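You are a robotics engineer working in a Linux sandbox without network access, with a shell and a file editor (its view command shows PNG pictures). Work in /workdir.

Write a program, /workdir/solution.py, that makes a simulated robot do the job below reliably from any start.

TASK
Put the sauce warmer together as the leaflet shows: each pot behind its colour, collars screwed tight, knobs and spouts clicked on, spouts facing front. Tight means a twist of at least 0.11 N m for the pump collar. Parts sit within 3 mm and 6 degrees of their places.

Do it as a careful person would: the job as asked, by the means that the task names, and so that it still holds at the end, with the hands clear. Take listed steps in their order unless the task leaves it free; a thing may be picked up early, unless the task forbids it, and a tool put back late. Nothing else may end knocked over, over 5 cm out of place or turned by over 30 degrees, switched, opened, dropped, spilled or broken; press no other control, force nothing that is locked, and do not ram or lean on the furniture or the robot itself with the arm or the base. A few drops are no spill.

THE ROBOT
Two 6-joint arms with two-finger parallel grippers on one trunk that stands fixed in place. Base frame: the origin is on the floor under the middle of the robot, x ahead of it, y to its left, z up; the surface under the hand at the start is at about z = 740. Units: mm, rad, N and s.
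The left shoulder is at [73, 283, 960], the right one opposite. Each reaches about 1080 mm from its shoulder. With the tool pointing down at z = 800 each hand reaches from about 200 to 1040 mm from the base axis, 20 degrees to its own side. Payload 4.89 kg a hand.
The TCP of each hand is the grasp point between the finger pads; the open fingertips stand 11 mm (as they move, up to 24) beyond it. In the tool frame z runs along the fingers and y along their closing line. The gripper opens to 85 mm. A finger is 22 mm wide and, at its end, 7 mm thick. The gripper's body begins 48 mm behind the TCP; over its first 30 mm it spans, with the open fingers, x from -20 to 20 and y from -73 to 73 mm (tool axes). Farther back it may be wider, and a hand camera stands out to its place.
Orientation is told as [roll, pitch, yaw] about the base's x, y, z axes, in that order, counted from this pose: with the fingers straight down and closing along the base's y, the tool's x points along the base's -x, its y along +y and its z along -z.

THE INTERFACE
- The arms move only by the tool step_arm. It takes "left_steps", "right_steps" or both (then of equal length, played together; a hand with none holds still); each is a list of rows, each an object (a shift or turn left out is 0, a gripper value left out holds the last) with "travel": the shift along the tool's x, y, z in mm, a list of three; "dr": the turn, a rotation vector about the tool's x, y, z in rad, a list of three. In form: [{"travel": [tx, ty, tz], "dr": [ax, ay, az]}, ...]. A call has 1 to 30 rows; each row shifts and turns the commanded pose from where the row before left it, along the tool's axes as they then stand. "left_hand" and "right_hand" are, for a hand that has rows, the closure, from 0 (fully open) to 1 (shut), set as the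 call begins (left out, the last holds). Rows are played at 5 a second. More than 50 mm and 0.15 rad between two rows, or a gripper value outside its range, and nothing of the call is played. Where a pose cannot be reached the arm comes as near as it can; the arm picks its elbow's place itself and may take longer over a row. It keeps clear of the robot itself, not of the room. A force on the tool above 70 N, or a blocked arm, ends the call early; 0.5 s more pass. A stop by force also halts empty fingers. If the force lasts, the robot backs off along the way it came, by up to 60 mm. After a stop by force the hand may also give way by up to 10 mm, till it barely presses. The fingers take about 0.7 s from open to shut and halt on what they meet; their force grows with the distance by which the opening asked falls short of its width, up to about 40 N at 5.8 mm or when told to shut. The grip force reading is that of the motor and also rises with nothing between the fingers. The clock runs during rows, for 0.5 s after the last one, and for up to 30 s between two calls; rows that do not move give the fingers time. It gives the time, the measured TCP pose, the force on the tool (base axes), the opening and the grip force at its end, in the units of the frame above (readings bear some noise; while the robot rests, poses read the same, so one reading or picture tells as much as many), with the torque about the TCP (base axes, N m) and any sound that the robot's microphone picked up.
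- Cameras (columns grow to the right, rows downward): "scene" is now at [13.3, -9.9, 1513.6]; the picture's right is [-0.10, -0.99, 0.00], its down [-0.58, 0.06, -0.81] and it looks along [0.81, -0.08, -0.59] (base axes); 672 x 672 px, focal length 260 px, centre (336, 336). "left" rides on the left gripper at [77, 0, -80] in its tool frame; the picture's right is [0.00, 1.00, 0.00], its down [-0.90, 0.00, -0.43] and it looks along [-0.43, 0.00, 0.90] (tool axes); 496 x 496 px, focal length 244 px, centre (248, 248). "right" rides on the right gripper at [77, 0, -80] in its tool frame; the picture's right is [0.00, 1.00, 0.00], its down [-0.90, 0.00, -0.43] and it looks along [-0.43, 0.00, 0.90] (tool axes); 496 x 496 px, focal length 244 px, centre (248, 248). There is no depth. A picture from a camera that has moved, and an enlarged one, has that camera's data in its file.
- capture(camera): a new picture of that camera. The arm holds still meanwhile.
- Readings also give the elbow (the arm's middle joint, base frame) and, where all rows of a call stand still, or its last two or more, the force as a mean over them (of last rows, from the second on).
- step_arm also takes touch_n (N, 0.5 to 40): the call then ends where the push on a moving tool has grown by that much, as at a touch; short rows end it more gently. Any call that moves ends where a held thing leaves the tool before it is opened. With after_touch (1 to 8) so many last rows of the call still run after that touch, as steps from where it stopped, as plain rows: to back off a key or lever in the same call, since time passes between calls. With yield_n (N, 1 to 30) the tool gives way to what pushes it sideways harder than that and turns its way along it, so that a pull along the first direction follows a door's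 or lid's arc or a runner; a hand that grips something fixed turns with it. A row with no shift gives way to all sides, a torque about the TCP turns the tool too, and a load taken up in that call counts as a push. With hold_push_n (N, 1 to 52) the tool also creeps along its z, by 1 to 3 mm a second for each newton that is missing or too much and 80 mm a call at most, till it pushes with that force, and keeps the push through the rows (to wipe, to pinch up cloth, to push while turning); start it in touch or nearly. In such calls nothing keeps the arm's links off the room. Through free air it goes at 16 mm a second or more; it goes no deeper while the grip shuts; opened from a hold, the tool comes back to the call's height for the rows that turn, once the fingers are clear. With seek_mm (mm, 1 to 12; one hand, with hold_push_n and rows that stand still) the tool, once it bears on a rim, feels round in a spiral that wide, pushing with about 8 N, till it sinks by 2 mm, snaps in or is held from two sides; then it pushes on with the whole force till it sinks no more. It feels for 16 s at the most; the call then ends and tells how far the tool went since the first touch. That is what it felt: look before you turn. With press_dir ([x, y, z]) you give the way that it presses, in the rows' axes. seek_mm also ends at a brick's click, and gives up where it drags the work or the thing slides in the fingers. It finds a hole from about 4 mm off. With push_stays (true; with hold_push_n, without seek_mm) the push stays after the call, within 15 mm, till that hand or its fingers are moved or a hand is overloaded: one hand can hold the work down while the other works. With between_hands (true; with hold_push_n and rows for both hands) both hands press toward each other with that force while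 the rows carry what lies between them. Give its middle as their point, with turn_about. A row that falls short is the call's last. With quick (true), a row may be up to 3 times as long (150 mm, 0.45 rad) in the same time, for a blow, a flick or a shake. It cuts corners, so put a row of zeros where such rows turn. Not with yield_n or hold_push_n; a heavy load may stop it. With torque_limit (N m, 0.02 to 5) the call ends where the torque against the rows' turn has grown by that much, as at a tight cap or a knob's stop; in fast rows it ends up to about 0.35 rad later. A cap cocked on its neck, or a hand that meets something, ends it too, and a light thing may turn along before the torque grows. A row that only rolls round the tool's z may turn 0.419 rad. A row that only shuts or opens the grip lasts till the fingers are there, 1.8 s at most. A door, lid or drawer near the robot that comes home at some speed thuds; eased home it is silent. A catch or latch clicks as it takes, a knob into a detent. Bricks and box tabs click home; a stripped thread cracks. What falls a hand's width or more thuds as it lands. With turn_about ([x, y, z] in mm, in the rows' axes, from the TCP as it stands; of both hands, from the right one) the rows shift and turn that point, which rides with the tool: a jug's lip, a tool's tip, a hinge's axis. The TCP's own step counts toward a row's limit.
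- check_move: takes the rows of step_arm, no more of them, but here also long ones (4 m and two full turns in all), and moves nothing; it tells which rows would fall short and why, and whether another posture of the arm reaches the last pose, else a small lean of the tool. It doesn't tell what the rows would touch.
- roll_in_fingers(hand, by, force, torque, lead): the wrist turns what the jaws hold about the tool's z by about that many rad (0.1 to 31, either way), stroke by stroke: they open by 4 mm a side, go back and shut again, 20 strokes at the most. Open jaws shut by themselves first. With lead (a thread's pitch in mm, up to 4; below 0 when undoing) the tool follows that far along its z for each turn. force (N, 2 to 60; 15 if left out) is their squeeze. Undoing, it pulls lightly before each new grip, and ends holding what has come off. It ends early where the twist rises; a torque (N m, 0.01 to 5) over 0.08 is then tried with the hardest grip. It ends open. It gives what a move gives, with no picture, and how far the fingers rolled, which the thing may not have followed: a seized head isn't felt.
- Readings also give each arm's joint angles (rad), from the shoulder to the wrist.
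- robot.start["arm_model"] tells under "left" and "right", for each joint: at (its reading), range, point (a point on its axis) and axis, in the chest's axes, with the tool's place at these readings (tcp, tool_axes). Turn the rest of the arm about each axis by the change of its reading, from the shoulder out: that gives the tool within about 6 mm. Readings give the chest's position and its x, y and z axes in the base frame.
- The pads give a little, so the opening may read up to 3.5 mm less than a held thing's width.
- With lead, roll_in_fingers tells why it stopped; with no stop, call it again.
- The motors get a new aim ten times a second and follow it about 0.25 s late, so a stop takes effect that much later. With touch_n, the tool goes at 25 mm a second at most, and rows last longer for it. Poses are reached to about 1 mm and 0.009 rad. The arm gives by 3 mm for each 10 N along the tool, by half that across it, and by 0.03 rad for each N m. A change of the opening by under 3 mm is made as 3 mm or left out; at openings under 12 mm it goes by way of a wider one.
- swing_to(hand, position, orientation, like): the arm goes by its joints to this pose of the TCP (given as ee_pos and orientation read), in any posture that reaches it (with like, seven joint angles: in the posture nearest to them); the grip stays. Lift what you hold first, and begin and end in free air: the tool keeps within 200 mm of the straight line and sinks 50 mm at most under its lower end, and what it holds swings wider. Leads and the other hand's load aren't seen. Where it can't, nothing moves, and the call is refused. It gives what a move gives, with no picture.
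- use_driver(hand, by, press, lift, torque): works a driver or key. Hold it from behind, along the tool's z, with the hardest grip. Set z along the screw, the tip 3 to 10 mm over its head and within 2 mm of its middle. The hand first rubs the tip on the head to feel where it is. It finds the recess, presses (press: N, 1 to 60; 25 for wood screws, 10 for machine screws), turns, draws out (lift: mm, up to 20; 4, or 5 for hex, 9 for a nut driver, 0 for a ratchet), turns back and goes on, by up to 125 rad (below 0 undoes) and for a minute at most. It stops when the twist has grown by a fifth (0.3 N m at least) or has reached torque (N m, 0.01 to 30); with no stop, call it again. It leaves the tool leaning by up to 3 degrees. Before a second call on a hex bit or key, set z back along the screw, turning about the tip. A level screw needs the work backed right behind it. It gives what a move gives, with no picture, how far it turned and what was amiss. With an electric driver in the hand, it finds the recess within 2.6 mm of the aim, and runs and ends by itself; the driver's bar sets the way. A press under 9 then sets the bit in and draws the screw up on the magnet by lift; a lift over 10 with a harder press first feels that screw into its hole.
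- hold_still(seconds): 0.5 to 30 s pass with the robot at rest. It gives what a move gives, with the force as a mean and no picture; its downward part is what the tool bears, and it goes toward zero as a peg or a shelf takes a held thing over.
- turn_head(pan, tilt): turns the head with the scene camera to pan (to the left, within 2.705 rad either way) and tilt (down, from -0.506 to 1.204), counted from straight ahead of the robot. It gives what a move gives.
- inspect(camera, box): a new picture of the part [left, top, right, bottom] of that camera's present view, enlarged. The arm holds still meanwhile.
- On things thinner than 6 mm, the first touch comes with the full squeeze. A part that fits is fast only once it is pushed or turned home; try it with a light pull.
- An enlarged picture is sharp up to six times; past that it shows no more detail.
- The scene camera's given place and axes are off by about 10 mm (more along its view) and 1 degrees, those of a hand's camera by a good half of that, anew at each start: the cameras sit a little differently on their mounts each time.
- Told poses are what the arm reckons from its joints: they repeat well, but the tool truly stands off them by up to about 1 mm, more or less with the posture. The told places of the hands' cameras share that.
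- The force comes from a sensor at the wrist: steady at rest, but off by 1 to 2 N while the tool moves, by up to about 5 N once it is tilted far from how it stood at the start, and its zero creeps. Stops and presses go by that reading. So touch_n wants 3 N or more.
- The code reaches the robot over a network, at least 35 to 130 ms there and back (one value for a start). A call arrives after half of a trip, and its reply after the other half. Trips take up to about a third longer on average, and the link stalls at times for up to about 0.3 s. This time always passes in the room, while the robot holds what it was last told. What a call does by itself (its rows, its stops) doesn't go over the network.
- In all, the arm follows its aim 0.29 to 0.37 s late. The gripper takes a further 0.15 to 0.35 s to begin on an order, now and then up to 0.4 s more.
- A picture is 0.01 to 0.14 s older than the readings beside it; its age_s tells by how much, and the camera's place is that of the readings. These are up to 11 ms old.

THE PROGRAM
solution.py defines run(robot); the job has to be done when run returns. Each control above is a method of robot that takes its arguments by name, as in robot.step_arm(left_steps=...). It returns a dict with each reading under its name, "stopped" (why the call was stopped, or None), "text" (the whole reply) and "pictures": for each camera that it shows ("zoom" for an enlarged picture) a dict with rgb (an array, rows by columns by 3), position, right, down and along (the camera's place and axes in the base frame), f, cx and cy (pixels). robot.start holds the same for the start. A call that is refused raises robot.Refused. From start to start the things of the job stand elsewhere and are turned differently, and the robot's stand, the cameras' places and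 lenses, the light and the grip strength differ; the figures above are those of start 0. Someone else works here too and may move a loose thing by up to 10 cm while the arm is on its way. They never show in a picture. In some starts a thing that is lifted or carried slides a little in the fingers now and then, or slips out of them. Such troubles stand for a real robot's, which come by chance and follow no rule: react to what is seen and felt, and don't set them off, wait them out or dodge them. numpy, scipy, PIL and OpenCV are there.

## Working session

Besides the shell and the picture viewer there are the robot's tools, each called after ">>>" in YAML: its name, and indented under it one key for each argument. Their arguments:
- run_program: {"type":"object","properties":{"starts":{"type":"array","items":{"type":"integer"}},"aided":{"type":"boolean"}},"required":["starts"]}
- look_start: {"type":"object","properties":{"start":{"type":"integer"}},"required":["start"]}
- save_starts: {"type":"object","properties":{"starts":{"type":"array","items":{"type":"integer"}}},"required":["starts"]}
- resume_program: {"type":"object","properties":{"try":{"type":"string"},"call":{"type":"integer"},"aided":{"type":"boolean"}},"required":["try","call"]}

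Start 0 reads:
time_s: 0.0
left_ee_pos: [529.2, 328.1, 1081.2]
left_orientation: [0.0, 0.0, 0.0]
left_contact_force: [0.0, 0.0, 0.0]
left_moment: [0.0, 0.0, 0.0]
left_opening: 85.2
left_gripper_force: 0.2
left_joint angles: [-0.091, -0.066, 0.0, 1.794, 1.726, 1.571, -0.091]
left_elbow: [32.1, 410.1, 1384.1]
right_ee_pos: [680.5, -291.3, 1010.0]
right_orientation: [0.0, 0.0, 0.0]
right_contact_force: [0.0, 0.0, 0.0]
right_moment: [0.0, 0.0, 0.0]
right_opening: 85.2
right_gripper_force: 0.0
right_joint angles: [-0.009, 0.342, 0.0, 1.508, 1.852, 1.571, -0.009]
right_elbow: [202.9, -413.9, 1359.9]
chest position: [0.0, -0.1, 960.0]
chest axes: [[1.0, -0.0004, 0.0], [0.0004, 1.0, 0.0], [0.0, 0.0, 1.0]]
head pan, tilt: [-0.099, 0.627]
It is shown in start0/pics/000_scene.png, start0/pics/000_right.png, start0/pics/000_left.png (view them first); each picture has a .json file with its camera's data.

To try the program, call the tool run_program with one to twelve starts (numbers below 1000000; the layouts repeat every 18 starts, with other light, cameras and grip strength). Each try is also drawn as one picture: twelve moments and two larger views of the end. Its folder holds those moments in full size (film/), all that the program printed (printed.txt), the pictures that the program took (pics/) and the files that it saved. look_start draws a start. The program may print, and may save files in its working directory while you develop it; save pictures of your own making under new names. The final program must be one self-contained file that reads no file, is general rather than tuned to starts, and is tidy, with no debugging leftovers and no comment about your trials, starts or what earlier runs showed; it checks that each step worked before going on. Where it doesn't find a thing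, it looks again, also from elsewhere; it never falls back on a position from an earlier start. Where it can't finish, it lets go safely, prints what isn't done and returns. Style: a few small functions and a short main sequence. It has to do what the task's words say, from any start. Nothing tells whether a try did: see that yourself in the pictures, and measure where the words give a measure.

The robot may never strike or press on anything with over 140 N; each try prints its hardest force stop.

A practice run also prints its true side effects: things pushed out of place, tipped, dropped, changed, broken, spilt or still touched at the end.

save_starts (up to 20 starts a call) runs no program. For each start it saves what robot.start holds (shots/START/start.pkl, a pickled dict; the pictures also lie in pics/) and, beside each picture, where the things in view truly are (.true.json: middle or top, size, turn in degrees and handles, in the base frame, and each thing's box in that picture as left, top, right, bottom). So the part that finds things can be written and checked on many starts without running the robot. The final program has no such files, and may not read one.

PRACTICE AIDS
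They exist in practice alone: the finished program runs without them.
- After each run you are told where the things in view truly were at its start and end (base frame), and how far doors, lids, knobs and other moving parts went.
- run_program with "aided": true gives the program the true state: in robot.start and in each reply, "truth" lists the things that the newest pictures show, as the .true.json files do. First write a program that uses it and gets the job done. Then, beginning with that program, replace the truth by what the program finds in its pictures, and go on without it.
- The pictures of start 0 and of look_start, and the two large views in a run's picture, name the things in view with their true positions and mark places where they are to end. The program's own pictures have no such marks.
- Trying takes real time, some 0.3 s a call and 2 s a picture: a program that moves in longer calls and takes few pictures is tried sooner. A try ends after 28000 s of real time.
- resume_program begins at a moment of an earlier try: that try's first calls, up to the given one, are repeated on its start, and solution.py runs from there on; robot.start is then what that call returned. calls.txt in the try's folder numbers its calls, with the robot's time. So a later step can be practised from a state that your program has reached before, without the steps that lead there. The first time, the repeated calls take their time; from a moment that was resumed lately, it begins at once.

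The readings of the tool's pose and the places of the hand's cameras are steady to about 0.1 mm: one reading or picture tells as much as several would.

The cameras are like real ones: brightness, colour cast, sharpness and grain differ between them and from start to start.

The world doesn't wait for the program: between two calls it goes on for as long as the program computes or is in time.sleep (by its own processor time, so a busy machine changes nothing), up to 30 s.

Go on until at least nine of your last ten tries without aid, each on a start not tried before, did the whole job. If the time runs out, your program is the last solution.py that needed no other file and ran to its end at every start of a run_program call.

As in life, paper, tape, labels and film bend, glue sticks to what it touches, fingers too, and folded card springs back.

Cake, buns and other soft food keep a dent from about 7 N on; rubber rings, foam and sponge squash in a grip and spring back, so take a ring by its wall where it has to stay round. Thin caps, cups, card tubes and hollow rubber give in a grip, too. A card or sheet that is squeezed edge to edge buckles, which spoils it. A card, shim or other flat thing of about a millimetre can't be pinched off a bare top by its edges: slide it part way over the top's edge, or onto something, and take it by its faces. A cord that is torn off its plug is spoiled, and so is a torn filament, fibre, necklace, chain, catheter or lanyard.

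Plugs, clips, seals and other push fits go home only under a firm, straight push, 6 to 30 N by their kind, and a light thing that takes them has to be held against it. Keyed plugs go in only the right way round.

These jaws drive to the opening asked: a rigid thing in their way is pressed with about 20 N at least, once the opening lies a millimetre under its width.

```bash
cd /workdir; ls -laR . | head -50; cat start0/pics/*.json; nproc; free -g; python3 -c "import numpy, scipy, cv2, PIL; print(numpy.__version__, scipy.__version__, cv2.__version__, PIL.__version__)"
```

```text
.:
total 16
drwxr-xr-x  4 agent agent 4096 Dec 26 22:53 .
drwxr-xr-x 22 root  root  4096 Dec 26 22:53 ..
drwxr-xr-x  2 agent agent 4096 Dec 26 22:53 pics
drwxr-xr-x  3 agent agent 4096 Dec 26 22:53 start0

./pics:
total 8
drwxr-xr-x 2 agent agent 4096 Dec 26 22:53 .
drwxr-xr-x 4 agent agent 4096 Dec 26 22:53 ..

./start0:
total 12
drwxr-xr-x 3 agent agent 4096 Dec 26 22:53 .
drwxr-xr-x 4 agent agent 4096 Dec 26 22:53 ..
drwxr-xr-x 2 agent agent 4096 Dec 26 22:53 pics

./start0/pics:
total 1144
drwxr-xr-x 2 agent agent   4096 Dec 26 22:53 .
drwxr-xr-x 3 agent agent   4096 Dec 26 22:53 ..
-rw-r--r-- 1 agent agent    195 Jan  1  1970 000_left.json
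-rw-r--r-- 1 agent agent 299564 Jan  1  1970 000_left.png
-rw-r--r-- 1 agent agent    194 Jan  1  1970 000_right.json
-rw-r--r-- 1 agent agent 280478 Jan  1  1970 000_right.png
-rw-r--r-- 1 agent agent    194 Jan  1  1970 000_scene.json
-rw-r--r-- 1 agent agent 562436 Jan  1  1970 000_scene.png
{"position": [453.0, 328.0, 1160.8], "right": [-0.0002, 1.0, -0.0005], "down": [0.9028, 0.0004, 0.4302], "along": [0.4302, -0.0004, -0.9028], "f": 243.7, "cx": 248.0, "cy": 248.0, "age_s": 0.029}{"position": [603.2, -290.5, 1090.2], "right": [-0.0004, 1.0, -0.0003], "down": [0.9023, 0.0005, 0.431], "along": [0.431, -0.0001, -0.9023], "f": 243.7, "cx": 248.0, "cy": 248.0, "age_s": 0.046}{"position": [13.3, -9.9, 1513.6], "right": [-0.0996, -0.995, 0.0], "down": [-0.5833, 0.0584, -0.8101], "along": [0.8061, -0.0807, -0.5862], "f": 259.5, "cx": 336.0, "cy": 336.0, "age_s": 0.022}2
               total        used        free      shared  buff/cache   available
Mem:               3           0           3           0           0           3
Swap:              0           0           0
2.3.5 1.16.1 4.12.0 12.3.0
```

View /workdir/start0/pics/000_scene.png

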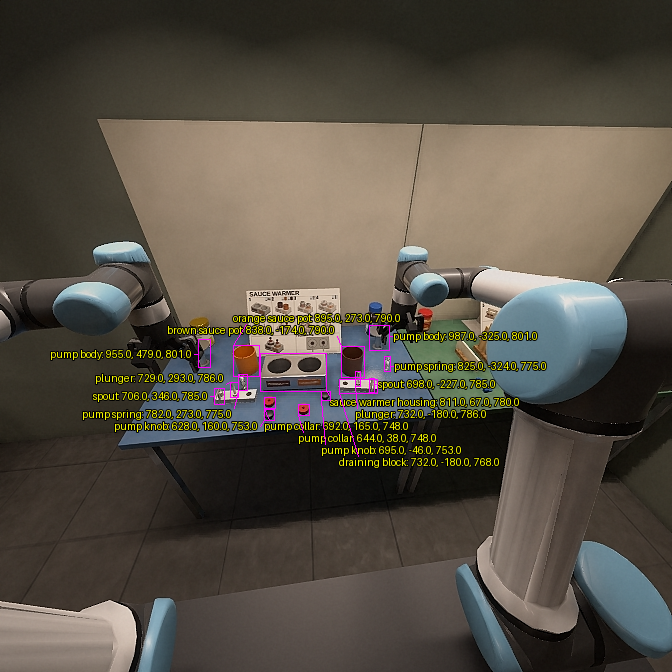

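View /workdir/start0/pics/000_right.png

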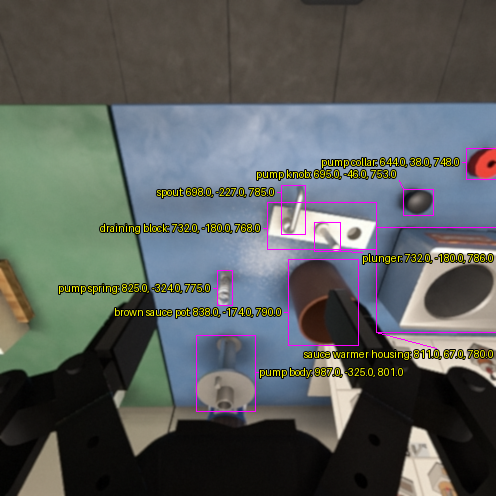

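View /workdir/start0/pics/000_left.png

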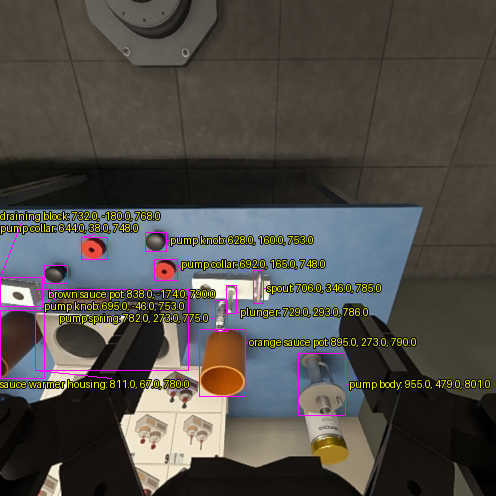

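>>> save_starts:
  starts: [0,1,2,3,4,5,6,7,8,9,10,11,12,13,14,15,16,17]

```text
shots/0: start.pkl, pics/000_scene.true.json, pics/000_right.true.json, pics/000_left.true.json
shots/1: start.pkl, pics/000_scene.true.json, pics/000_right.true.json, pics/000_left.true.json
shots/2: start.pkl, pics/000_scene.true.json, pics/000_right.true.json, pics/000_left.true.json
shots/3: start.pkl, pics/000_scene.true.json, pics/000_right.true.json, pics/000_left.true.json
shots/4: start.pkl, pics/000_scene.true.json, pics/000_right.true.json, pics/000_left.true.json
shots/5: start.pkl, pics/000_scene.true.json, pics/000_right.true.json, pics/000_left.true.json
shots/6: start.pkl, pics/000_scene.true.json, pics/000_right.true.json, pics/000_left.true.json
shots/7: start.pkl, pics/000_scene.true.json, pics/000_right.true.json, pics/000_left.true.json
shots/8: start.pkl, pics/000_scene.true.json, pics/000_right.true.json, pics/000_left.true.json
shots/9: start.pkl, pics/000_scene.true.json, pics/000_right.true.json, pics/000_left.true.json
shots/10: start.pkl, pics/000_scene.true.json, pics/000_right.true.json, pics/000_left.true.json
shots/11: start.pkl, pics/000_scene.true.json, pics/000_right.true.json, pics/000_left.true.json
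shots/12: start.pkl, pics/000_scene.true.json, pics/000_right.true.json, pics/000_left.true.json
shots/13: start.pkl, pics/000_scene.true.json, pics/000_right.true.json, pics/000_left.true.json
shots/14: start.pkl, pics/000_scene.true.json, pics/000_right.true.json, pics/000_left.true.json
shots/15: start.pkl, pics/000_scene.true.json, pics/000_right.true.json, pics/000_left.true.json
shots/16: start.pkl, pics/000_scene.true.json, pics/000_right.true.json, pics/000_left.true.json
shots/17: start.pkl, pics/000_scene.true.json, pics/000_right.true.json, pics/000_left.true.json
```

```bash
cd /workdir; cat > solution.py <<'EOF'
import numpy as np
def run(robot):
    s = robot.start
    print({k:(v if k not in ('pictures',) else list(v)) for k,v in s.items()})
    r = robot.inspect(camera="scene", box=[240,280,350,360])
    print(r['text'])
    print({k:(v if k not in ('pictures',) else list(v)) for k,v in r.items()})
    r = robot.inspect(camera="scene", box=[245,285,300,325])
    r = robot.inspect(camera="scene", box=[290,285,345,325])
    r = robot.inspect(camera="scene", box=[245,315,345,360])
    r = robot.inspect(camera="scene", box=[190,320,300,430])
    r = robot.inspect(camera="scene", box=[290,320,400,430])
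EOF
```

```text
(no output)
```

>>> run_program:
  starts: [0]
  aided: true

```text
start 0: the program ran to its end; ended at 0 s after 6 calls; force stops 0; side effects: none; picture: runs/002_start0/film.png
truly, at the start (base frame, mm): sauce warmer housing middle [811.0, 67.0, 780.0], turned -93.0 degrees; brown sauce pot middle [838.0, -174.0, 790.0], turned -8.0 degrees; pump body middle [955.0, 479.0, 801.0], turned -169.0 degrees; pump spring middle [782.0, 273.0, 775.0], turned 81.0 degrees; plunger middle [729.0, 293.0, 786.0], turned -93.0 degrees; orange sauce pot middle [895.0, 273.0, 790.0], turned -92.0 degrees; pump body middle [987.0, -325.0, 801.0], turned -73.0 degrees; pump spring middle [825.0, -324.0, 775.0], turned 171.0 degrees; plunger middle [732.0, -180.0, 786.0], turned -100.0 degrees; pump collar middle [692.0, 165.0, 748.0], turned -90.0 degrees; spout middle [706.0, 346.0, 785.0], turned -93.0 degrees; pump knob middle [628.0, 160.0, 753.0], turned -137.0 degrees; pump collar middle [644.0, 38.0, 748.0], turned -68.0 degrees; spout middle [698.0, -227.0, 785.0], turned -100.0 degrees; pump knob middle [695.0, -46.0, 753.0], turned -79.0 degrees; draining block middle [732.0, -180.0, 768.0], turned -100.0 degrees
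truly, at the end (base frame, mm): sauce warmer housing middle [811.0, 67.0, 780.0], turned -93.0 degrees; brown sauce pot middle [838.0, -174.0, 790.0], turned -8.0 degrees; pump body middle [955.0, 479.0, 801.0], turned -169.0 degrees; pump spring middle [782.0, 273.0, 775.0], turned 81.0 degrees; plunger middle [729.0, 293.0, 786.0], turned -93.0 degrees; orange sauce pot middle [895.0, 273.0, 790.0], turned -92.0 degrees; pump body middle [987.0, -325.0, 801.0], turned -73.0 degrees; pump spring middle [825.0, -324.0, 775.0], turned 171.0 degrees; plunger middle [732.0, -180.0, 786.0], turned -100.0 degrees; pump collar middle [692.0, 165.0, 748.0], turned -90.0 degrees; spout middle [706.0, 346.0, 785.0], turned -93.0 degrees; pump knob middle [628.0, 160.0, 753.0], turned -137.0 degrees; pump collar middle [644.0, 38.0, 748.0], turned -68.0 degrees; spout middle [698.0, -227.0, 785.0], turned -100.0 degrees; pump knob middle [695.0, -46.0, 753.0], turned -79.0 degrees; draining block middle [732.0, -180.0, 768.0], turned -100.0 degrees
], [0.0004, 0.0002, -1.0]]}}}
6.11 times; it has an f, cx and cy of its own
{'stopped': None, 'text': '6.11 times; it has an f, cx and cy of its own', '6.11 times; it has an f, cx and cy of its own': '', 'truth': [{'name': 'sauce warmer housing', 'centre': [811.0, 67.0, 780.0], 'size': [250.0, 136.0, 80.0], 'yaw': -93.0, 'tilt': 0, 'foot_top_z': [740.0, 820.0]}, {'name': 'brown sauce pot', 'centre': [838.0, -174.0, 790.0], 'size': [90.0, 90.0, 100.0], 'yaw': -8.0, 'tilt': 0, 'foot_top_z': [740.0, 840.0]}, {'name': 'pump body', 'centre': [955.0, 479.0, 801.0], 'size': [96.0, 96.0, 122.0], 'yaw': -169.0, 'tilt': 0, 'foot_top_z': [740.0, 862.0]}, {'name': 'pump spring', 'centre': [782.0, 273.0, 775.0], 'size': [19.0, 19.0, 70.0], 'yaw':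 81.0, 'tilt': 0, 'foot_top_z': [740.0, 810.0]}, {'name': 'plunger', 'centre': [729.0, 293.0, 786.0], 'size': [20.0, 20.0, 85.0], 'yaw': -93.0, 'tilt': 0, 'foot_top_z': [744.0, 829.0]}, {'name': 'orange sauce pot', 'centre': [895.0, 273.0, 790.0], 'size': [90.0, 90.0, 100.0], 'yaw': -92.0, 'tilt': 0, 'foot_top_z': [740.0, 840.0]}, {'name': 'pump body', 'centre': [987.0, -325.0, 801.0], 'size': [96.0, 96.0, 122.0], 'yaw': -73.0, 'tilt': 0, 'foot_top_z': [740.0, 862.0]}, {'name': 'pump spring', 'centre': [825.0, -324.0, 775.0], 'size': [19.0, 19.0, 70.0], 'yaw': 171.0, 'tilt': 0, 'foot_top_z': [740.0, 810.0]}, {'name': 'plunger', 'centre': [732.0, -180.0, 786.0], 'size': [20.0, 20.0, 85.0], 'yaw': -100.0, 'tilt': 0, 'foot_top_z': [744.0, 829.0]}, {'name': 'pump collar', 'centre': [692.0, 165.0, 748.0], 'size': [39.0, 39.0, 16.0], 'yaw': -90.0, 'tilt': 0, 'foot_top_z': [740.0, 756.0]}, {'name': 'spout', 'centre': [706.0, 346.0, 785.0], 'size': [18.0, 69.0, 42.0], 'yaw': -93.0, 'tilt': 0, 'foot_top_z': [764.0, 806.0]}, {'name': 'pump knob', 'centre': [628.0, 160.0, 753.0], 'size': [34.0, 34.0, 26.0], 'yaw': -137.0, 'tilt': 0, 'foot_top_z': [740.0, 766.0]}, {'name': 'pump collar', 'centre': [644.0, 38.0, 748.0], 'size': [39.0, 39.0, 16.0], 'yaw': -68.0, 'tilt': 0, 'foot_top_z': [740.0, 756.0]}, {'name': 'spout', 'centre': [698.0, -227.0, 785.0], 'size': [18.0, 69.0, 42.0], 'yaw': -100.0, 'tilt': 0, 'foot_top_z': [764.0, 806.0]}, {'name': 'pump knob', 'centre': [695.0, -46.0, 753.0], 'size': [34.0, 34.0, 26.0], 'yaw': -79.0, 'tilt': 0, 'foot_top_z': [740.0, 766.0]}, {'name': 'draining block', 'centre': [732.0, -180.0, 768.0], 'size': [150.0, 44.0, 55.0], 'yaw': -100.0, 'tilt': 0, 'foot_top_z': [740.0, 795.0]}], 'pictures': ['zoom']}
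```

```bash
cd /workdir; ls -R runs | head -60; cat runs/002_start0/printed.txt | head -c 7000; cat runs/002_start0/calls.txt
```

```text
runs:
002_start0

runs/002_start0:
calls.txt
film
film.png
pics
printed.txt
solution.py

runs/002_start0/film:
00_0s.png
01_0s.png
02_0s.png
03_0s.png
04_0s.png
05_0s.png
06_0s.png
07_0s.png
08_0s.png
09_0s.png
10_0s.png
11_0s.png

runs/002_start0/pics:
000_left.json
000_left.png
000_right.json
000_right.png
000_scene.json
000_scene.png
001_zoom.json
001_zoom.png
002_zoom.json
002_zoom.png
003_zoom.json
003_zoom.png
004_zoom.json
004_zoom.png
005_zoom.json
005_zoom.png
006_zoom.json
006_zoom.png
{'stopped': None, 'text': 'time_s: 0.0\nleft_ee_pos: [529.2, 328.1, 1081.2]\nleft_orientation: [0.0, 0.0, 0.0]\nleft_contact_force: [0.0, 0.0, 0.0]\nleft_moment: [0.0, 0.0, 0.0]\nleft_opening: 85.2\nleft_gripper_force: 0.2\nleft_joint angles: [-0.091, -0.066, 0.0, 1.794, 1.726, 1.571, -0.091]\nleft_elbow: [32.1, 410.1, 1384.1]\nright_ee_pos: [680.5, -291.3, 1010.0]\nright_orientation: [0.0, 0.0, 0.0]\nright_contact_force: [0.0, 0.0, 0.0]\nright_moment: [0.0, 0.0, 0.0]\nright_opening: 85.2\nright_gripper_force: 0.0\nright_joint angles: [-0.009, 0.342, 0.0, 1.508, 1.852, 1.571, -0.009]\nright_elbow: [202.9, -413.9, 1359.9]\nchest position: [0.0, -0.1, 960.0]\nchest axes: [[1.0, -0.0004, 0.0], [0.0004, 1.0, 0.0], [0.0, 0.0, 1.0]]\nhead pan, tilt: [-0.099, 0.627]', 'time_s': 0.0, 'left_ee_pos': [529.2, 328.1, 1081.2], 'left_orientation': [0.0, 0.0, 0.0], 'left_contact_force': [0.0, 0.0, 0.0], 'left_moment': [0.0, 0.0, 0.0], 'left_opening': 85.2, 'left_gripper_force': 0.2, 'left_joint angles': [-0.091, -0.066, 0.0, 1.794, 1.726, 1.571, -0.091], 'left_elbow': [32.1, 410.1, 1384.1], 'right_ee_pos': [680.5, -291.3, 1010.0], 'right_orientation': [0.0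, 0.0, 0.0], 'right_contact_force': [0.0, 0.0, 0.0], 'right_moment': [0.0, 0.0, 0.0], 'right_opening': 85.2, 'right_gripper_force': 0.0, 'right_joint angles': [-0.009, 0.342, 0.0, 1.508, 1.852, 1.571, -0.009], 'right_elbow': [202.9, -413.9, 1359.9], 'chest position': [0.0, -0.1, 960.0], 'chest axes': [[1.0, -0.0004, 0.0], [0.0004, 1.0, 0.0], [0.0, 0.0, 1.0]], 'head pan, tilt': [-0.099, 0.627], 'truth': [{'name': 'sauce warmer housing', 'centre': [811.0, 67.0, 780.0], 'size': [250.0, 136.0, 80.0], 'yaw': -93.0, 'tilt': 0, 'foot_top_z': [740.0, 820.0]}, {'name': 'brown sauce pot', 'centre': [838.0, -174.0, 790.0], 'size': [90.0, 90.0, 100.0], 'yaw': -8.0, 'tilt': 0, 'foot_top_z': [740.0, 840.0]}, {'name': 'pump body', 'centre': [955.0, 479.0, 801.0], 'size': [96.0, 96.0, 122.0], 'yaw': -169.0, 'tilt': 0, 'foot_top_z': [740.0, 862.0]}, {'name': 'pump spring', 'centre': [782.0, 273.0, 775.0], 'size': [19.0, 19.0, 70.0], 'yaw': 81.0, 'tilt': 0, 'foot_top_z': [740.0, 810.0]}, {'name': 'plunger', 'centre': [729.0, 293.0, 786.0], 'size': [20.0, 20.0, 85.0], 'yaw': -93.0, 'tilt': 0, 'foot_top_z': [744.0, 829.0]}, {'name': 'orange sauce pot', 'centre': [895.0, 273.0, 790.0], 'size': [90.0, 90.0, 100.0], 'yaw': -92.0, 'tilt': 0, 'foot_top_z': [740.0, 840.0]}, {'name': 'pump body', 'centre': [987.0, -325.0, 801.0], 'size': [96.0, 96.0, 122.0], 'yaw': -73.0, 'tilt': 0, 'foot_top_z': [740.0, 862.0]}, {'name': 'pump spring', 'centre': [825.0, -324.0, 775.0], 'size': [19.0, 19.0, 70.0], 'yaw': 171.0, 'tilt': 0, 'foot_top_z': [740.0, 810.0]}, {'name': 'plunger', 'centre': [732.0, -180.0, 786.0], 'size': [20.0, 20.0, 85.0], 'yaw': -100.0, 'tilt': 0, 'foot_top_z': [744.0, 829.0]}, {'name': 'pump collar', 'centre': [692.0, 165.0, 748.0], 'size': [39.0, 39.0, 16.0], 'yaw': -90.0, 'tilt': 0,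 'foot_top_z': [740.0, 756.0]}, {'name': 'spout', 'centre': [706.0, 346.0, 785.0], 'size': [18.0, 69.0, 42.0], 'yaw': -93.0, 'tilt': 0, 'foot_top_z': [764.0, 806.0]}, {'name': 'pump knob', 'centre': [628.0, 160.0, 753.0], 'size': [34.0, 34.0, 26.0], 'yaw': -137.0, 'tilt': 0, 'foot_top_z': [740.0, 766.0]}, {'name': 'pump collar', 'centre': [644.0, 38.0, 748.0], 'size': [39.0, 39.0, 16.0], 'yaw': -68.0, 'tilt': 0, 'foot_top_z': [740.0, 756.0]}, {'name': 'spout', 'centre': [698.0, -227.0, 785.0], 'size': [18.0, 69.0, 42.0], 'yaw': -100.0, 'tilt': 0, 'foot_top_z': [764.0, 806.0]}, {'name': 'pump knob', 'centre': [695.0, -46.0, 753.0], 'size': [34.0, 34.0, 26.0], 'yaw': -79.0, 'tilt': 0, 'foot_top_z': [740.0, 766.0]}, {'name': 'draining block', 'centre': [732.0, -180.0, 768.0], 'size': [150.0, 44.0, 55.0], 'yaw': -100.0, 'tilt': 0, 'foot_top_z': [740.0, 795.0]}], 'pictures': ['scene', 'right', 'left'], 'arm_model': {'left': {'at': [-0.09111, -0.06702, 0.0, 1.7935, 1.72613, 1.5708, -0.09111], 'range': [[-2.96706, 2.96706], [-1.65806, 1.95477], [0.0, 0.0], [0.03491, 2.86234], [-1.15192, 4.76475], [-2.96706, 2.96706], [-3.05433, 3.05433]], 'point': [[60.0, 420.0, 0.0], [72.6, 282.6, 0.0], [72.6, 282.6, 0.0], [32.3, 410.4, 424.0], [418.0, 445.7, 363.2], [429.5, 319.2, 363.2], [529.1, 328.3, 263.2]], 'axis': [[0.0, 0.0, -1.0], [-0.091, 0.9959, 0.0], [0.0, 0.0, 0.0], [-0.091, 0.9959, 0.0], [0.091, -0.9959, 0.0], [0.9959, 0.091, -0.0004], [0.0004, 0.0001, 1.0]], 'slides': [False, False, False, False, False, False, False], 'tcp': [529.0, 328.3, 121.2], 'tool_axes': [[-1.0, 0.0, 0.0004], [0.0, 1.0, -0.0001], [-0.0004, -0.0001, -1.0]]}, 'right': {'at': [-0.00838, 0.34226, 0.0, 1.50866, 1.85127, 1.57062, -0.0082], 'range': [[-2.96706, 2.96706], [-1.65806, 1.95477], [0.0, 0.0], [0.03491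, 2.86234], [-1.15192, 4.76475], [-2.96706, 2.96706], [-3.05433, 3.05433]], 'point': [[60.0, -420.0, 0.0], [61.2, -282.0, 0.0], [61.2, -282.0, 0.0], [202.7, -414.2, 400.3], [579.4, -417.4, 292.0], [580.5, -290.4, 292.0], [680.5, -291.2, 192.0]], 'axis': [[0.0, 0.0, 1.0], [0.0084, 1.0, 0.0], [0.0, 0.0, 0.0], [0.0084, 1.0, 0.0], [-0.0084, -1.0, 0.0], [-1.0, 0.0084, -0.0004], [0.0004, 0.0002, -1.0]], 'slides': [False, False, False, False, False, False, False], 'tcp': [680.6, -291.1, 50.0], 'tool_axes': [[-1.0, 0.0001, -0.0004], [0.0001, 1.0, 0.0002], [0.0004, 0.0002, -1.0]]}}}
6.11 times; it has an f, cx and cy of its own
{'stopped': None, 'text': '6.11 times; it has an f, cx and cy of its own', '6.11 times; it has an f, cx and cy of its own': '', 'truth': [{'name': 'sauce warmer housing', 'centre': [811.0, 67.0, 780.0], 'size': [250.0, 136.0, 80.0], 'yaw': -93.0, 'tilt': 0, 'foot_top_z': [740.0, 820.0]}, {'name': 'brown sauce pot', 'centre': [838.0, -174.0, 790.0], 'size': [90.0, 90.0, 100.0], 'yaw': -8.0, 'tilt': 0, 'foot_top_z': [740.0, 840.0]}, {'name': 'pump body', 'centre': [955.0, 479.0, 801.0], 'size': [96.0, 96.0, 122.0], 'yaw': -169.0, 'tilt': 0, 'foot_top_z': [740.0, 862.0]}, {'name': 'pump spring', 'centre': [782.0, 273.0, 775.0], 'size': [19.0, 19.0, 70.0], 'yaw': 81.0, 'tilt': 0, 'foot_top_z': [740.0, 810.0]}, {'name': 'plunger', 'centre': [729.0, 293.0, 786.0], 'size': [20.0, 20.0, 85.0], 'yaw': -93.0, 'tilt': 0, 'foot_top_z': [744.0, 829.0]}, {'name': 'orange sauce pot', 'centre': [895.0, 273.0, 790.0], 'size': [90.0, 90.0, 100.0], 'yaw': -92.0, 'tilt': 0, 'foot_top_z': [740.0, 840.0]}, {'name': 'pump body', 'centre': [987.0, -325.0, 801.0], 'size': [96.0, 96.0, 122.0], 'yaw': -73.0, 'tilt': 0, 'foot_top_z': [740.0, 862.0]}, {'name': 'pump spring', 'centre':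 [825.0, -324.0, 775.0], 'size': [19.0, 19.0, 70.0], 'yaw': 171.0, 'tilt': 0, 'foot_top_z': [740.0, 810.0]}, {'name': 'plunger', 'centre': [732.0, -180.0, 786.0], 'size': [20.0, 20.0, 85.0], 'yaw': -100.0, 'tilt': 0, 'foot_top_z': [744.0, 829.0]}, {'name': 'pump collar', 'centre': [692.0, 165.0, 748.0], 'size': [39.0, 39.0, 16.0], 'yaw': -90.0, 'tilt': 0, 'foot_top_z': [740.0, 756.0]}, {'name': 'spout', 'centre': [706.0, 346.0, 785.0], 1 0.0 s inspect
2 0.1 s inspect
3 0.1 s inspect
4 0.2 s inspect
5 0.2 s inspect
6 0.3 s inspect
```

View /workdir/runs/002_start0/film.png

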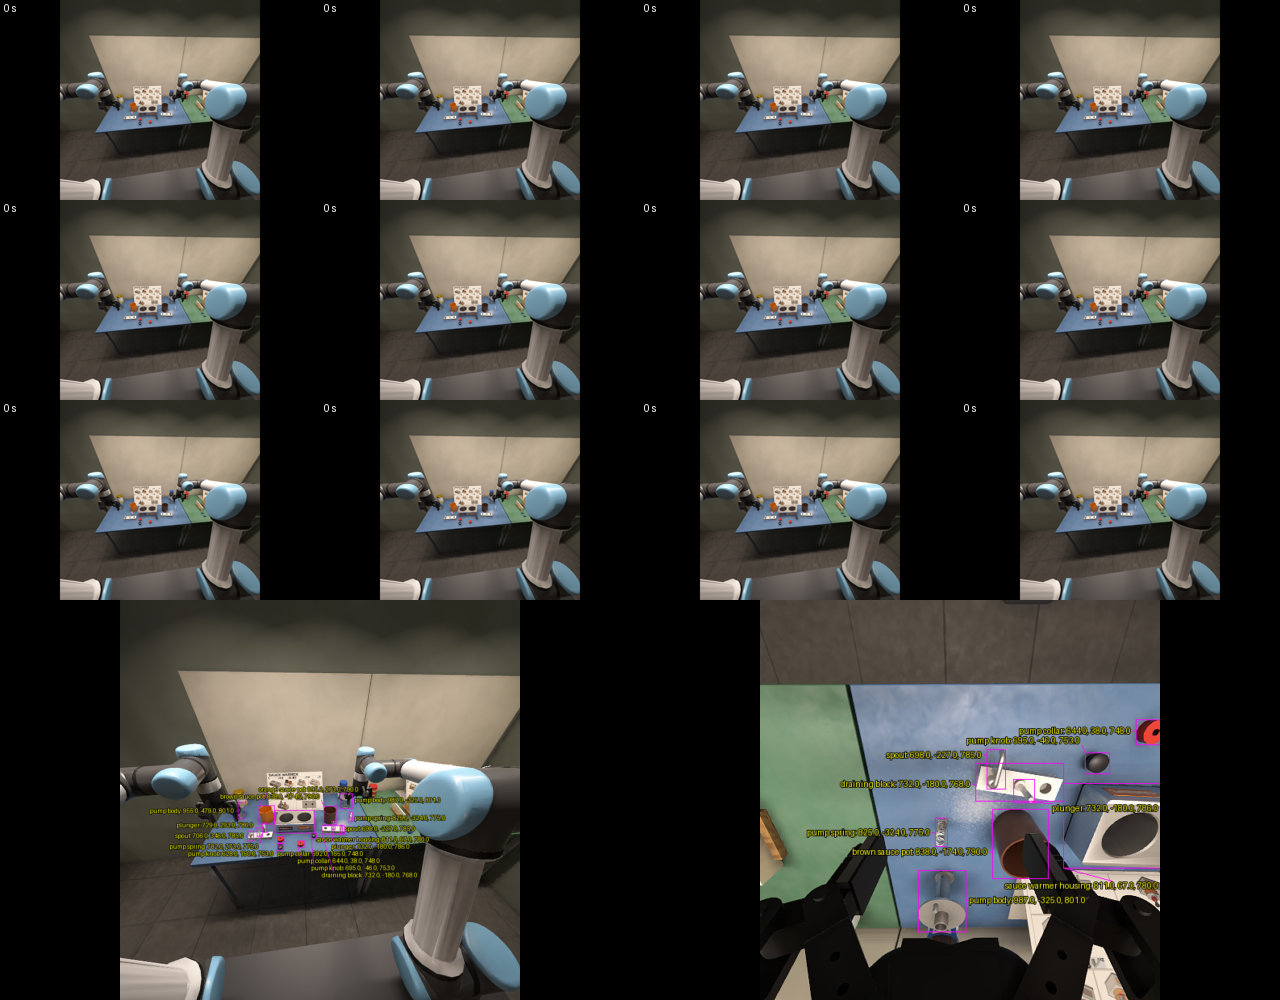

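View /workdir/runs/002_start0/pics/001_zoom.png

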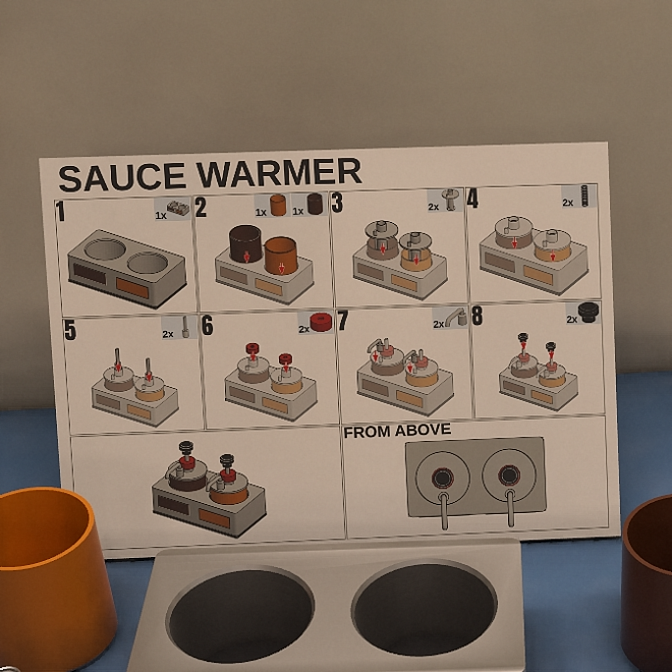

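View /workdir/runs/002_start0/pics/005_zoom.png

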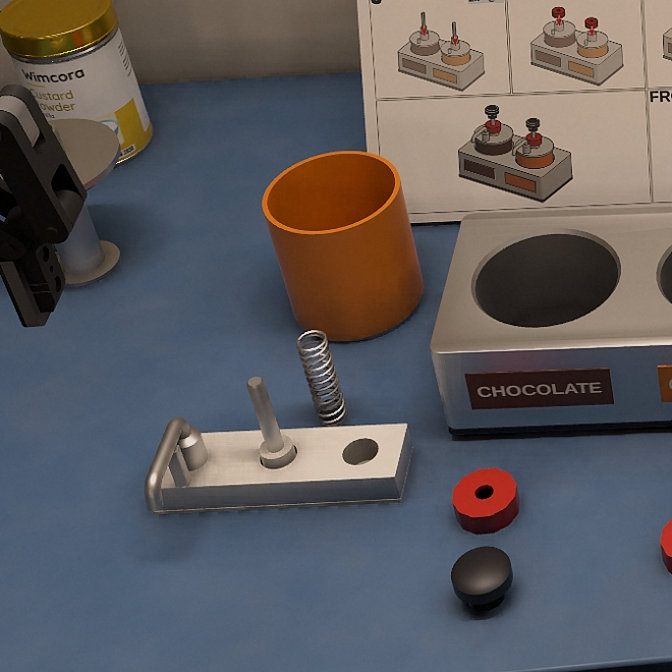

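View /workdir/runs/002_start0/pics/006_zoom.png

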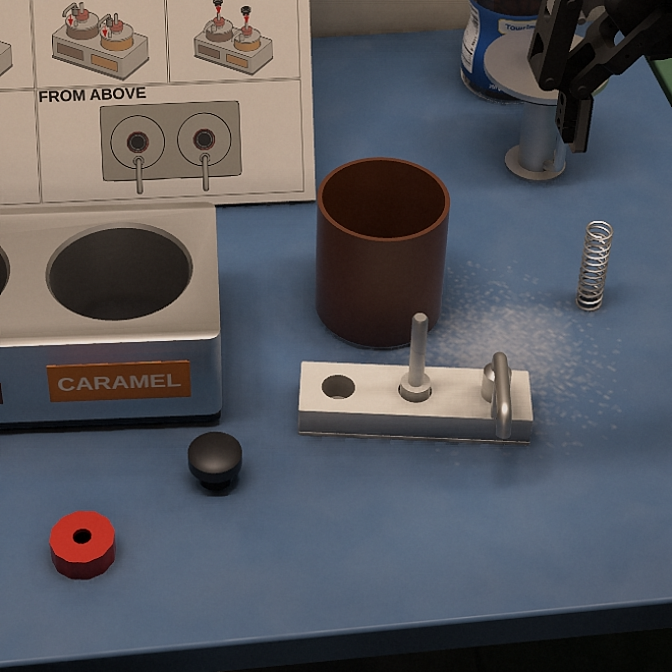

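```bash
cd /workdir; ls shots/1 shots/1/pics; cat shots/1/pics/000_scene.true.json | head -c 1500; echo; python3 - <<'EOF'
import json,pickle,numpy as np
for s in range(18):
    d=pickle.load(open(f'shots/{s}/start.pkl','rb'))
    seen={}
    for c in ['scene','left','right']:
        t=json.load(open(f'shots/{s}/pics/000_{c}.true.json'))
        t=t if isinstance(t,list) else t.get('things',t)
        for o in t: seen[(o['name'],tuple(o['centre']))]=o
    print('--',s,d['left_ee_pos'],d['right_ee_pos'],d['head pan, tilt'],d['chest position'],np.round(d['pictures']['scene']['position']),d['pictures']['scene']['f'],d['pictures']['left']['f'],d['pictures']['right']['f'])
    print('; '.join(f"{k[0].replace('pump ','').replace('sauce ','')} {int(k[1][0])},{int(k[1][1])},{int(k[1][2])}@{int(o['yaw'])}" for k,o in sorted(seen.items())))
EOF
```

```text
shots/1:
pics
start.pkl

shots/1/pics:
000_left.json
000_left.png
000_left.true.json
000_right.json
000_right.png
000_right.true.json
000_scene.json
000_scene.png
000_scene.true.json
{"time_s": 0.0, "things": [{"name": "sauce warmer housing", "centre": [867.0, 182.0, 780.0], "size": [250.0, 136.0, 80.0], "yaw": -103.0, "tilt": 0, "foot_top_z": [740.0, 820.0], "box": [324, 310, 400, 364]}, {"name": "brown sauce pot", "centre": [858.0, -41.0, 790.0], "size": [90.0, 90.0, 100.0], "yaw": -93.0, "tilt": 0, "foot_top_z": [740.0, 840.0], "box": [408, 326, 439, 363]}, {"name": "pump body", "centre": [778.0, 619.0, 801.0], "size": [96.0, 96.0, 122.0], "yaw": 167.0, "tilt": 0, "foot_top_z": [740.0, 862.0], "box": [229, 312, 256, 344]}, {"name": "pump spring", "centre": [724.0, 163.0, 775.0], "size": [19.0, 19.0, 70.0], "yaw": 110.0, "tilt": 0, "foot_top_z": [740.0, 810.0], "box": [356, 354, 362, 372]}, {"name": "plunger", "centre": [757.0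, 430.0, 786.0], "size": [20.0, 20.0, 85.0], "yaw": -84.0, "tilt": 0, "foot_top_z": [744.0, 829.0], "box": [286, 332, 292, 349]}, {"name": "orange sauce pot", "centre": [870.0, 441.0, 790.0], "size": [90.0, 90.0, 100.0], "yaw": -73.0, "tilt": 0, "foot_top_z": [740.0, 840.0], "box": [284, 306, 309, 340]}, {"name": "pump body", "centre": [867.0, -175.0, 801.0], "size": [96.0, 96.0, 122.0], "yaw": -1.0, "tilt": 0, "foot_top_z": [740.0, 862.0], "box": [452, 333, 480, 364]}, {"name": "pump spring", "centre": [637.0, 127.0, 775.0], "size": [19.0, 19.0, 70.0], "yaw": 64.0, "tilt": 0, "foot_top_z": [740.0, 810.0], "box": [360, 375, 367, 394]}, {"name": "plunger", "centre": [736.0, -99.0, 786.0], "size": [20.0, 20.0, 85.0], "yaw": -84.0, "t
-- 0 [529.2, 328.1, 1081.2] [680.5, -291.3, 1010.0] [-0.099, 0.627] [0.0, -0.1, 960.0] [  13.  -10. 1514.] 259.5 243.7 243.7
brown pot 838,-174,790@-8; draining block 732,-180,768@-100; orange pot 895,273,790@-92; plunger 729,293,786@-93; plunger 732,-180,786@-100; body 955,479,801@-169; body 987,-325,801@-73; collar 644,38,748@-68; collar 692,165,748@-90; knob 628,160,753@-137; knob 695,-46,753@-79; spring 782,273,775@81; spring 825,-324,775@171; warmer housing 811,67,780@-93; spout 698,-227,785@-100; spout 706,346,785@-93
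-- 1 [493.2, 266.9, 1102.0] [555.8, -71.2, 1043.3] [0.274, 0.688] [-0.1, -0.1, 960.1] [   8.   26. 1508.] 307.5 243.7 243.7
brown pot 858,-41,790@-93; draining block 736,-99,768@-84; orange pot 870,441,790@-73; plunger 736,-99,786@-84; plunger 757,430,786@-84; body 778,619,801@167; body 867,-175,801@-1; collar 641,192,748@-123; collar 673,278,748@54; knob 641,-6,753@-20; knob 649,365,753@-113; spring 637,127,775@64; spring 724,163,775@110; warmer housing 867,182,780@-103; spout 716,-154,785@-84; spout 726,479,785@-84
-- 2 [655.7, 245.3, 1030.7] [695.4, -330.7, 1021.0] [0.154, 0.805] [-0.2, 0.1, 960.0] [   4.   14. 1497.] 316.1 243.7 243.7
brown pot 894,-138,790@-91; draining block 775,321,768@-72; orange pot 900,326,790@-98; plunger 746,-159,786@-97; plunger 775,321,786@-72; body 890,508,801@148; body 968,-256,801@172; collar 648,4,748@-100; collar 701,74,748@-93; knob 633,205,753@11; knob 671,-63,753@-119; spring 612,-82,775@-117; spring 696,259,775@17; warmer housing 808,70,780@-89; spout 715,-208,785@-97; spout 735,363,785@-72
-- 3 [539.7, 335.0, 1119.9] [661.5, -198.9, 1035.8] [0.068, 0.766] [0.1, 0.1, 960.0] [   7.    6. 1500.] 348.5 243.7 243.7
brown pot 877,-53,790@67; draining block 756,-61,768@-97; orange pot 902,378,790@-93; plunger 756,-61,786@-97; plunger 794,466,786@-88; body 746,-262,801@-121; body 907,559,801@152; collar 633,78,748@24; collar 654,201,748@-117; knob 636,262,753@-80; knob 655,5,753@-60; spring 617,431,775@-72; spring 681,-150,775@23; warmer housing 861,172,780@-79; spout 724,-109,785@-97; spout 766,517,785@-88
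-- 4 [509.6, 233.0, 1033.3] [577.6, -296.8, 1096.9] [0.065, 0.716] [0.2, 0.2, 959.9] [  10.    6. 1505.] 326.8 243.7 243.7
brown pot 882,-134,790@-82; draining block 731,310,768@-83; orange pot 892,264,790@-110; plunger 731,310,786@-83; plunger 783,-252,786@-89; body 844,465,801@-55; body 886,-303,801@85; collar 658,-59,748@-85; collar 671,149,748@-85; knob 632,16,753@143; knob 645,211,753@-74; spring 909,-412,775@102; spring 936,145,775@-168; warmer housing 804,62,780@-87; spout 699,359,785@-83; spout 758,-305,785@-89
-- 5 [529.4, 183.6, 1016.1] [704.4, -305.8, 1033.7] [0.173, 0.675] [-0.1, 0.1, 960.0] [  10.   17. 1509.] 282.6 243.7 243.7
brown pot 834,-163,790@-82; draining block 726,-201,768@-93; orange pot 884,344,790@-80; plunger 726,-201,786@-93; plunger 775,388,786@-88; body 930,479,801@6; body 979,-290,801@-53; collar 673,102,748@-100; collar 698,18,748@-79; knob 627,213,753@-99; knob 692,-80,753@-95; spring 640,46,775@-142; spring 780,-274,775@-154; warmer housing 822,74,780@-84; spout 697,-251,785@-93; spout 747,439,785@-88
-- 6 [669.8, 268.7, 1052.3] [648.4, -300.8, 1059.0] [-0.024, 0.754] [-0.1, 0.0, 960.0] [   8.   -2. 1501.] 253.6 243.7 243.7
brown pot 842,-227,790@-93; draining block 765,273,768@-92; orange pot 878,201,790@-113; plunger 749,-245,786@-88; plunger 765,273,786@-92; body 932,-358,801@86; body 940,358,801@127; collar 675,51,748@106; collar 724,-36,748@23; knob 674,201,753@-115; knob 682,-133,753@-115; spring 651,147,775@-103; spring 755,108,775@106; warmer housing 864,-17,780@-85; spout 725,-298,785@-88; spout 741,326,785@-92
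-- 7 [569.6, 310.2, 1120.1] [542.4, -141.4, 1040.3] [0.059, 0.761] [0.1, -0.1, 960.0] [   7.    6. 1501.] 260.6 243.7 243.7
brown pot 934,-207,790@-94; draining block 777,-240,768@-78; orange pot 903,293,790@-91; plunger 777,-240,786@-78; plunger 778,310,786@-82; body 677,450,801@178; body 879,-402,801@-124; collar 683,183,748@124; collar 692,27,748@-18; knob 670,-141,753@179; knob 690,274,753@-69; spring 663,325,775@-98; spring 870,-125,775@-68; warmer housing 819,52,780@-92; spout 746,358,785@-82; spout 762,-296,785@-78
-- 8 [628.5, 301.2, 1063.7] [541.7, -142.4, 1111.0] [0.147, 0.607] [-0.0, -0.2, 960.0] [  14.   15. 1515.] 254.3 243.7 243.7
brown pot 862,-122,790@-92; draining block 785,354,768@-98; orange pot 891,344,790@-99; plunger 698,-127,786@-108; plunger 785,354,786@-98; body 793,-277,801@-179; body 920,474,801@-9; collar 661,190,748@-110; collar 694,82,748@-100; knob 630,80,753@60; knob 718,304,753@90; spring 709,0,775@72; spring 925,179,775@7; warmer housing 814,127,780@-87; spout 658,-169,785@-108; spout 766,409,785@-98
-- 9 [605.5, 304.2, 1025.7] [583.6, -223.9, 1067.9] [-0.087, 0.874] [-0.0, 0.1, 960.0] [   0.   -8. 1490.] 325.1 243.7 243.7
brown pot 916,-160,790@-93; draining block 840,304,768@-87; orange pot 978,291,790@-84; plunger 770,-242,786@-89; plunger 840,304,786@-87; body 946,426,801@91; body 993,-316,801@87; collar 702,-53,748@-72; collar 705,124,748@-180; knob 684,189,753@-134; knob 694,-139,753@-95; spring 698,53,775@171; spring 735,-409,775@117; warmer housing 876,48,780@-76; spout 745,-294,785@-89; spout 812,354,785@-87
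-- 10 [617.4, 290.6, 1049.4] [562.0, -287.3, 1023.6] [-0.023, 0.866] [0.1, -0.1, 960.1] [ 1.000e+00 -2.000e+00  1.491e+03] 288.5 243.7 243.7
brown pot 908,-197,790@-93; draining block 794,326,768@-80; orange pot 907,276,790@-87; plunger 777,-233,786@-75; plunger 794,326,786@-80; body 888,481,801@-75; body 977,-421,801@4; collar 720,83,748@-68; collar 737,-16,748@-122; knob 676,-85,753@-98; knob 686,215,753@2; spring 954,-295,775@34; spring 1053,304,775@-63; warmer housing 875,20,780@-92; spout 759,373,785@-80; spout 765,-290,785@-75
-- 11 [503.9, 245.8, 1023.1] [536.7, -162.8, 1092.2] [0.031, 0.771] [0.1, 0.2, 960.1] [   7.    3. 1500.] 250.7 243.7 243.7
brown pot 890,-130,790@21; draining block 743,-137,768@-91; draining block 782,392,768@-99; orange pot 901,330,790@-95; plunger 743,-137,786@-91; plunger 782,392,786@-99; body 912,467,801@59; body 947,-282,801@-129; collar 649,15,748@163; collar 699,226,748@-65; knob 617,139,753@-82; knob 655,-73,753@-98; spring 613,305,775@83; spring 801,-210,775@48; warmer housing 836,102,780@-79; spout 717,-188,785@-91
-- 12 [631.3, 313.1, 1052.4] [661.2, -262.1, 1063.2] [0.07, 0.642] [0.0, -0.1, 960.0] [  13.    7. 1512.] 257.8 243.7 243.7
brown pot 923,-219,790@-110; draining block 798,-208,768@-84; orange pot 914,292,790@-120; plunger 798,-208,786@-84; plunger 809,285,786@-95; body 790,-364,801@117; body 901,483,801@-5; collar 690,83,748@-73; collar 742,21,748@-91; knob 725,-112,753@-145; knob 727,215,753@-67; spring 669,15,775@74; spring 822,443,775@161; warmer housing 873,32,780@-77; spout 778,-262,785@-84; spout 787,338,785@-95
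-- 13 [666.8, 244.3, 1029.2] [613.1, -213.9, 1069.2] [-0.049, 0.766] [0.1, -0.2, 960.1] [   7.   -5. 1500.] 286.3 243.7 243.7
brown pot 880,-243,790@-98; draining block 714,262,768@-77; orange pot 863,208,790@10; plunger 714,262,786@-77; plunger 766,-307,786@-96; body 893,-404,801@124; body 963,364,801@14; collar 642,0,748@-104; collar 667,-61,748@172; knob 639,139,753@-72; knob 678,-198,753@-56; spring 626,-182,775@-164; spring 817,366,775@132; warmer housing 853,-24,780@-73; spout 677,306,785@-77; spout 735,-355,785@-96
-- 14 [667.4, 293.7, 1013.1] [680.9, -392.5, 1087.4] [0.068, 0.654] [-0.1, 0.2, 960.0] [  12.    7. 1511.] 282.2 243.7 243.7
brown pot 887,-246,790@-94; draining block 768,232,768@-79; orange pot 903,225,790@-71; plunger 751,-313,786@-99; plunger 768,232,786@-79; body 698,430,801@-119; body 882,-377,801@25; collar 708,20,748@-74; collar 796,-187,748@-89; knob 630,137,753@-36; knob 632,-133,753@-67; spring 738,-163,775@-58; spring 837,351,775@122; warmer housing 847,-24,780@-90; spout 717,-360,785@-99; spout 733,278,785@-79
-- 15 [597.0, 360.3, 1026.9] [666.0, -245.0, 1049.7] [0.065, 0.749] [0.0, -0.1, 960.1] [   8.    6. 1502.] 259.6 243.7 243.7
brown pot 952,-42,790@-97; draining block 829,421,768@-97; orange pot 935,408,790@-82; plunger 829,421,786@-97; plunger 842,-68,786@-94; body 883,-247,801@-41; body 958,596,801@149; collar 701,192,748@171; collar 745,266,748@58; knob 663,374,753@-98; knob 767,2,753@-11; spring 674,66,775@-125; spring 774,-188,775@-130; warmer housing 894,176,780@-103; spout 810,476,785@-97; spout 813,-117,785@-94
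-- 16 [508.9, 234.2, 1077.9] [546.2, -125.5, 1022.1] [0.08, 0.824] [-0.0, -0.1, 959.8] [   3.    7. 1495.] 341.9 243.7 243.7
brown pot 881,-105,790@-78; draining block 753,-176,768@-101; orange pot 922,334,790@-98; plunger 753,-176,786@-101; plunger 817,329,786@-95; body 917,-270,801@34; body 968,502,801@-68; collar 705,184,748@52; collar 734,66,748@-97; knob 688,4,753@-89; knob 722,292,753@159; spring 765,-296,775@41; spring 895,246,775@-24; warmer housing 872,90,780@-90; spout 718,-223,785@-101; spout 796,383,785@-95
-- 17 [703.3, 378.9, 1025.4] [513.8, -224.1, 1064.5] [0.073, 0.74] [0.1, 0.1, 960.1] [   8.    7. 1502.] 258.5 243.7 243.7
brown pot 889,-77,790@-119; draining block 841,387,768@-90; orange pot 932,355,790@-90; plunger 764,-145,786@-102; plunger 841,387,786@-90; body 892,563,801@60; body 936,-276,801@-81; collar 690,64,748@-76; collar 691,165,748@-75; knob 689,-6,753@-77; knob 718,279,753@-116; spring 962,88,775@148; spring 1017,-78,775@-44; warmer housing 857,148,780@-94; spout 728,-190,785@-102; spout 816,439,785@-90
```

```bash
cd /workdir; mkdir -p dev; python3 - <<'EOF'
import json,pickle,numpy as np,cv2
# top-down rectified view of each start's scene picture
def rect(p,z=740,xr=(520,1200),yr=(-600,750),res=2.2):
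    xs=np.arange(xr[1],xr[0],-res); ys=np.arange(yr[1],yr[0],-res)
    X,Y=np.meshgrid(xs,ys,indexing='ij')
    P=np.stack([X,Y,np.full_like(X,z)],-1)-np.array(p['position'])
    d=P@np.array(p['along'])
    u=p['cx']+p['f']*(P@np.array(p['right']))/d; v=p['cy']+p['f']*(P@np.array(p['down']))/d
    return cv2.remap(p['rgb'],u.astype('f4'),v.astype('f4'),cv2.INTER_CUBIC)
ims=[rect(pickle.load(open(f'shots/{s}/start.pkl','rb'))['pictures']['scene']) for s in range(18)]
rows=[np.hstack(ims[i*3:i*3+3]) for i in range(6)]
cv2.imwrite('dev/all.png',np.vstack(rows)[...,::-1])
EOF
```

```text
(no output)
```

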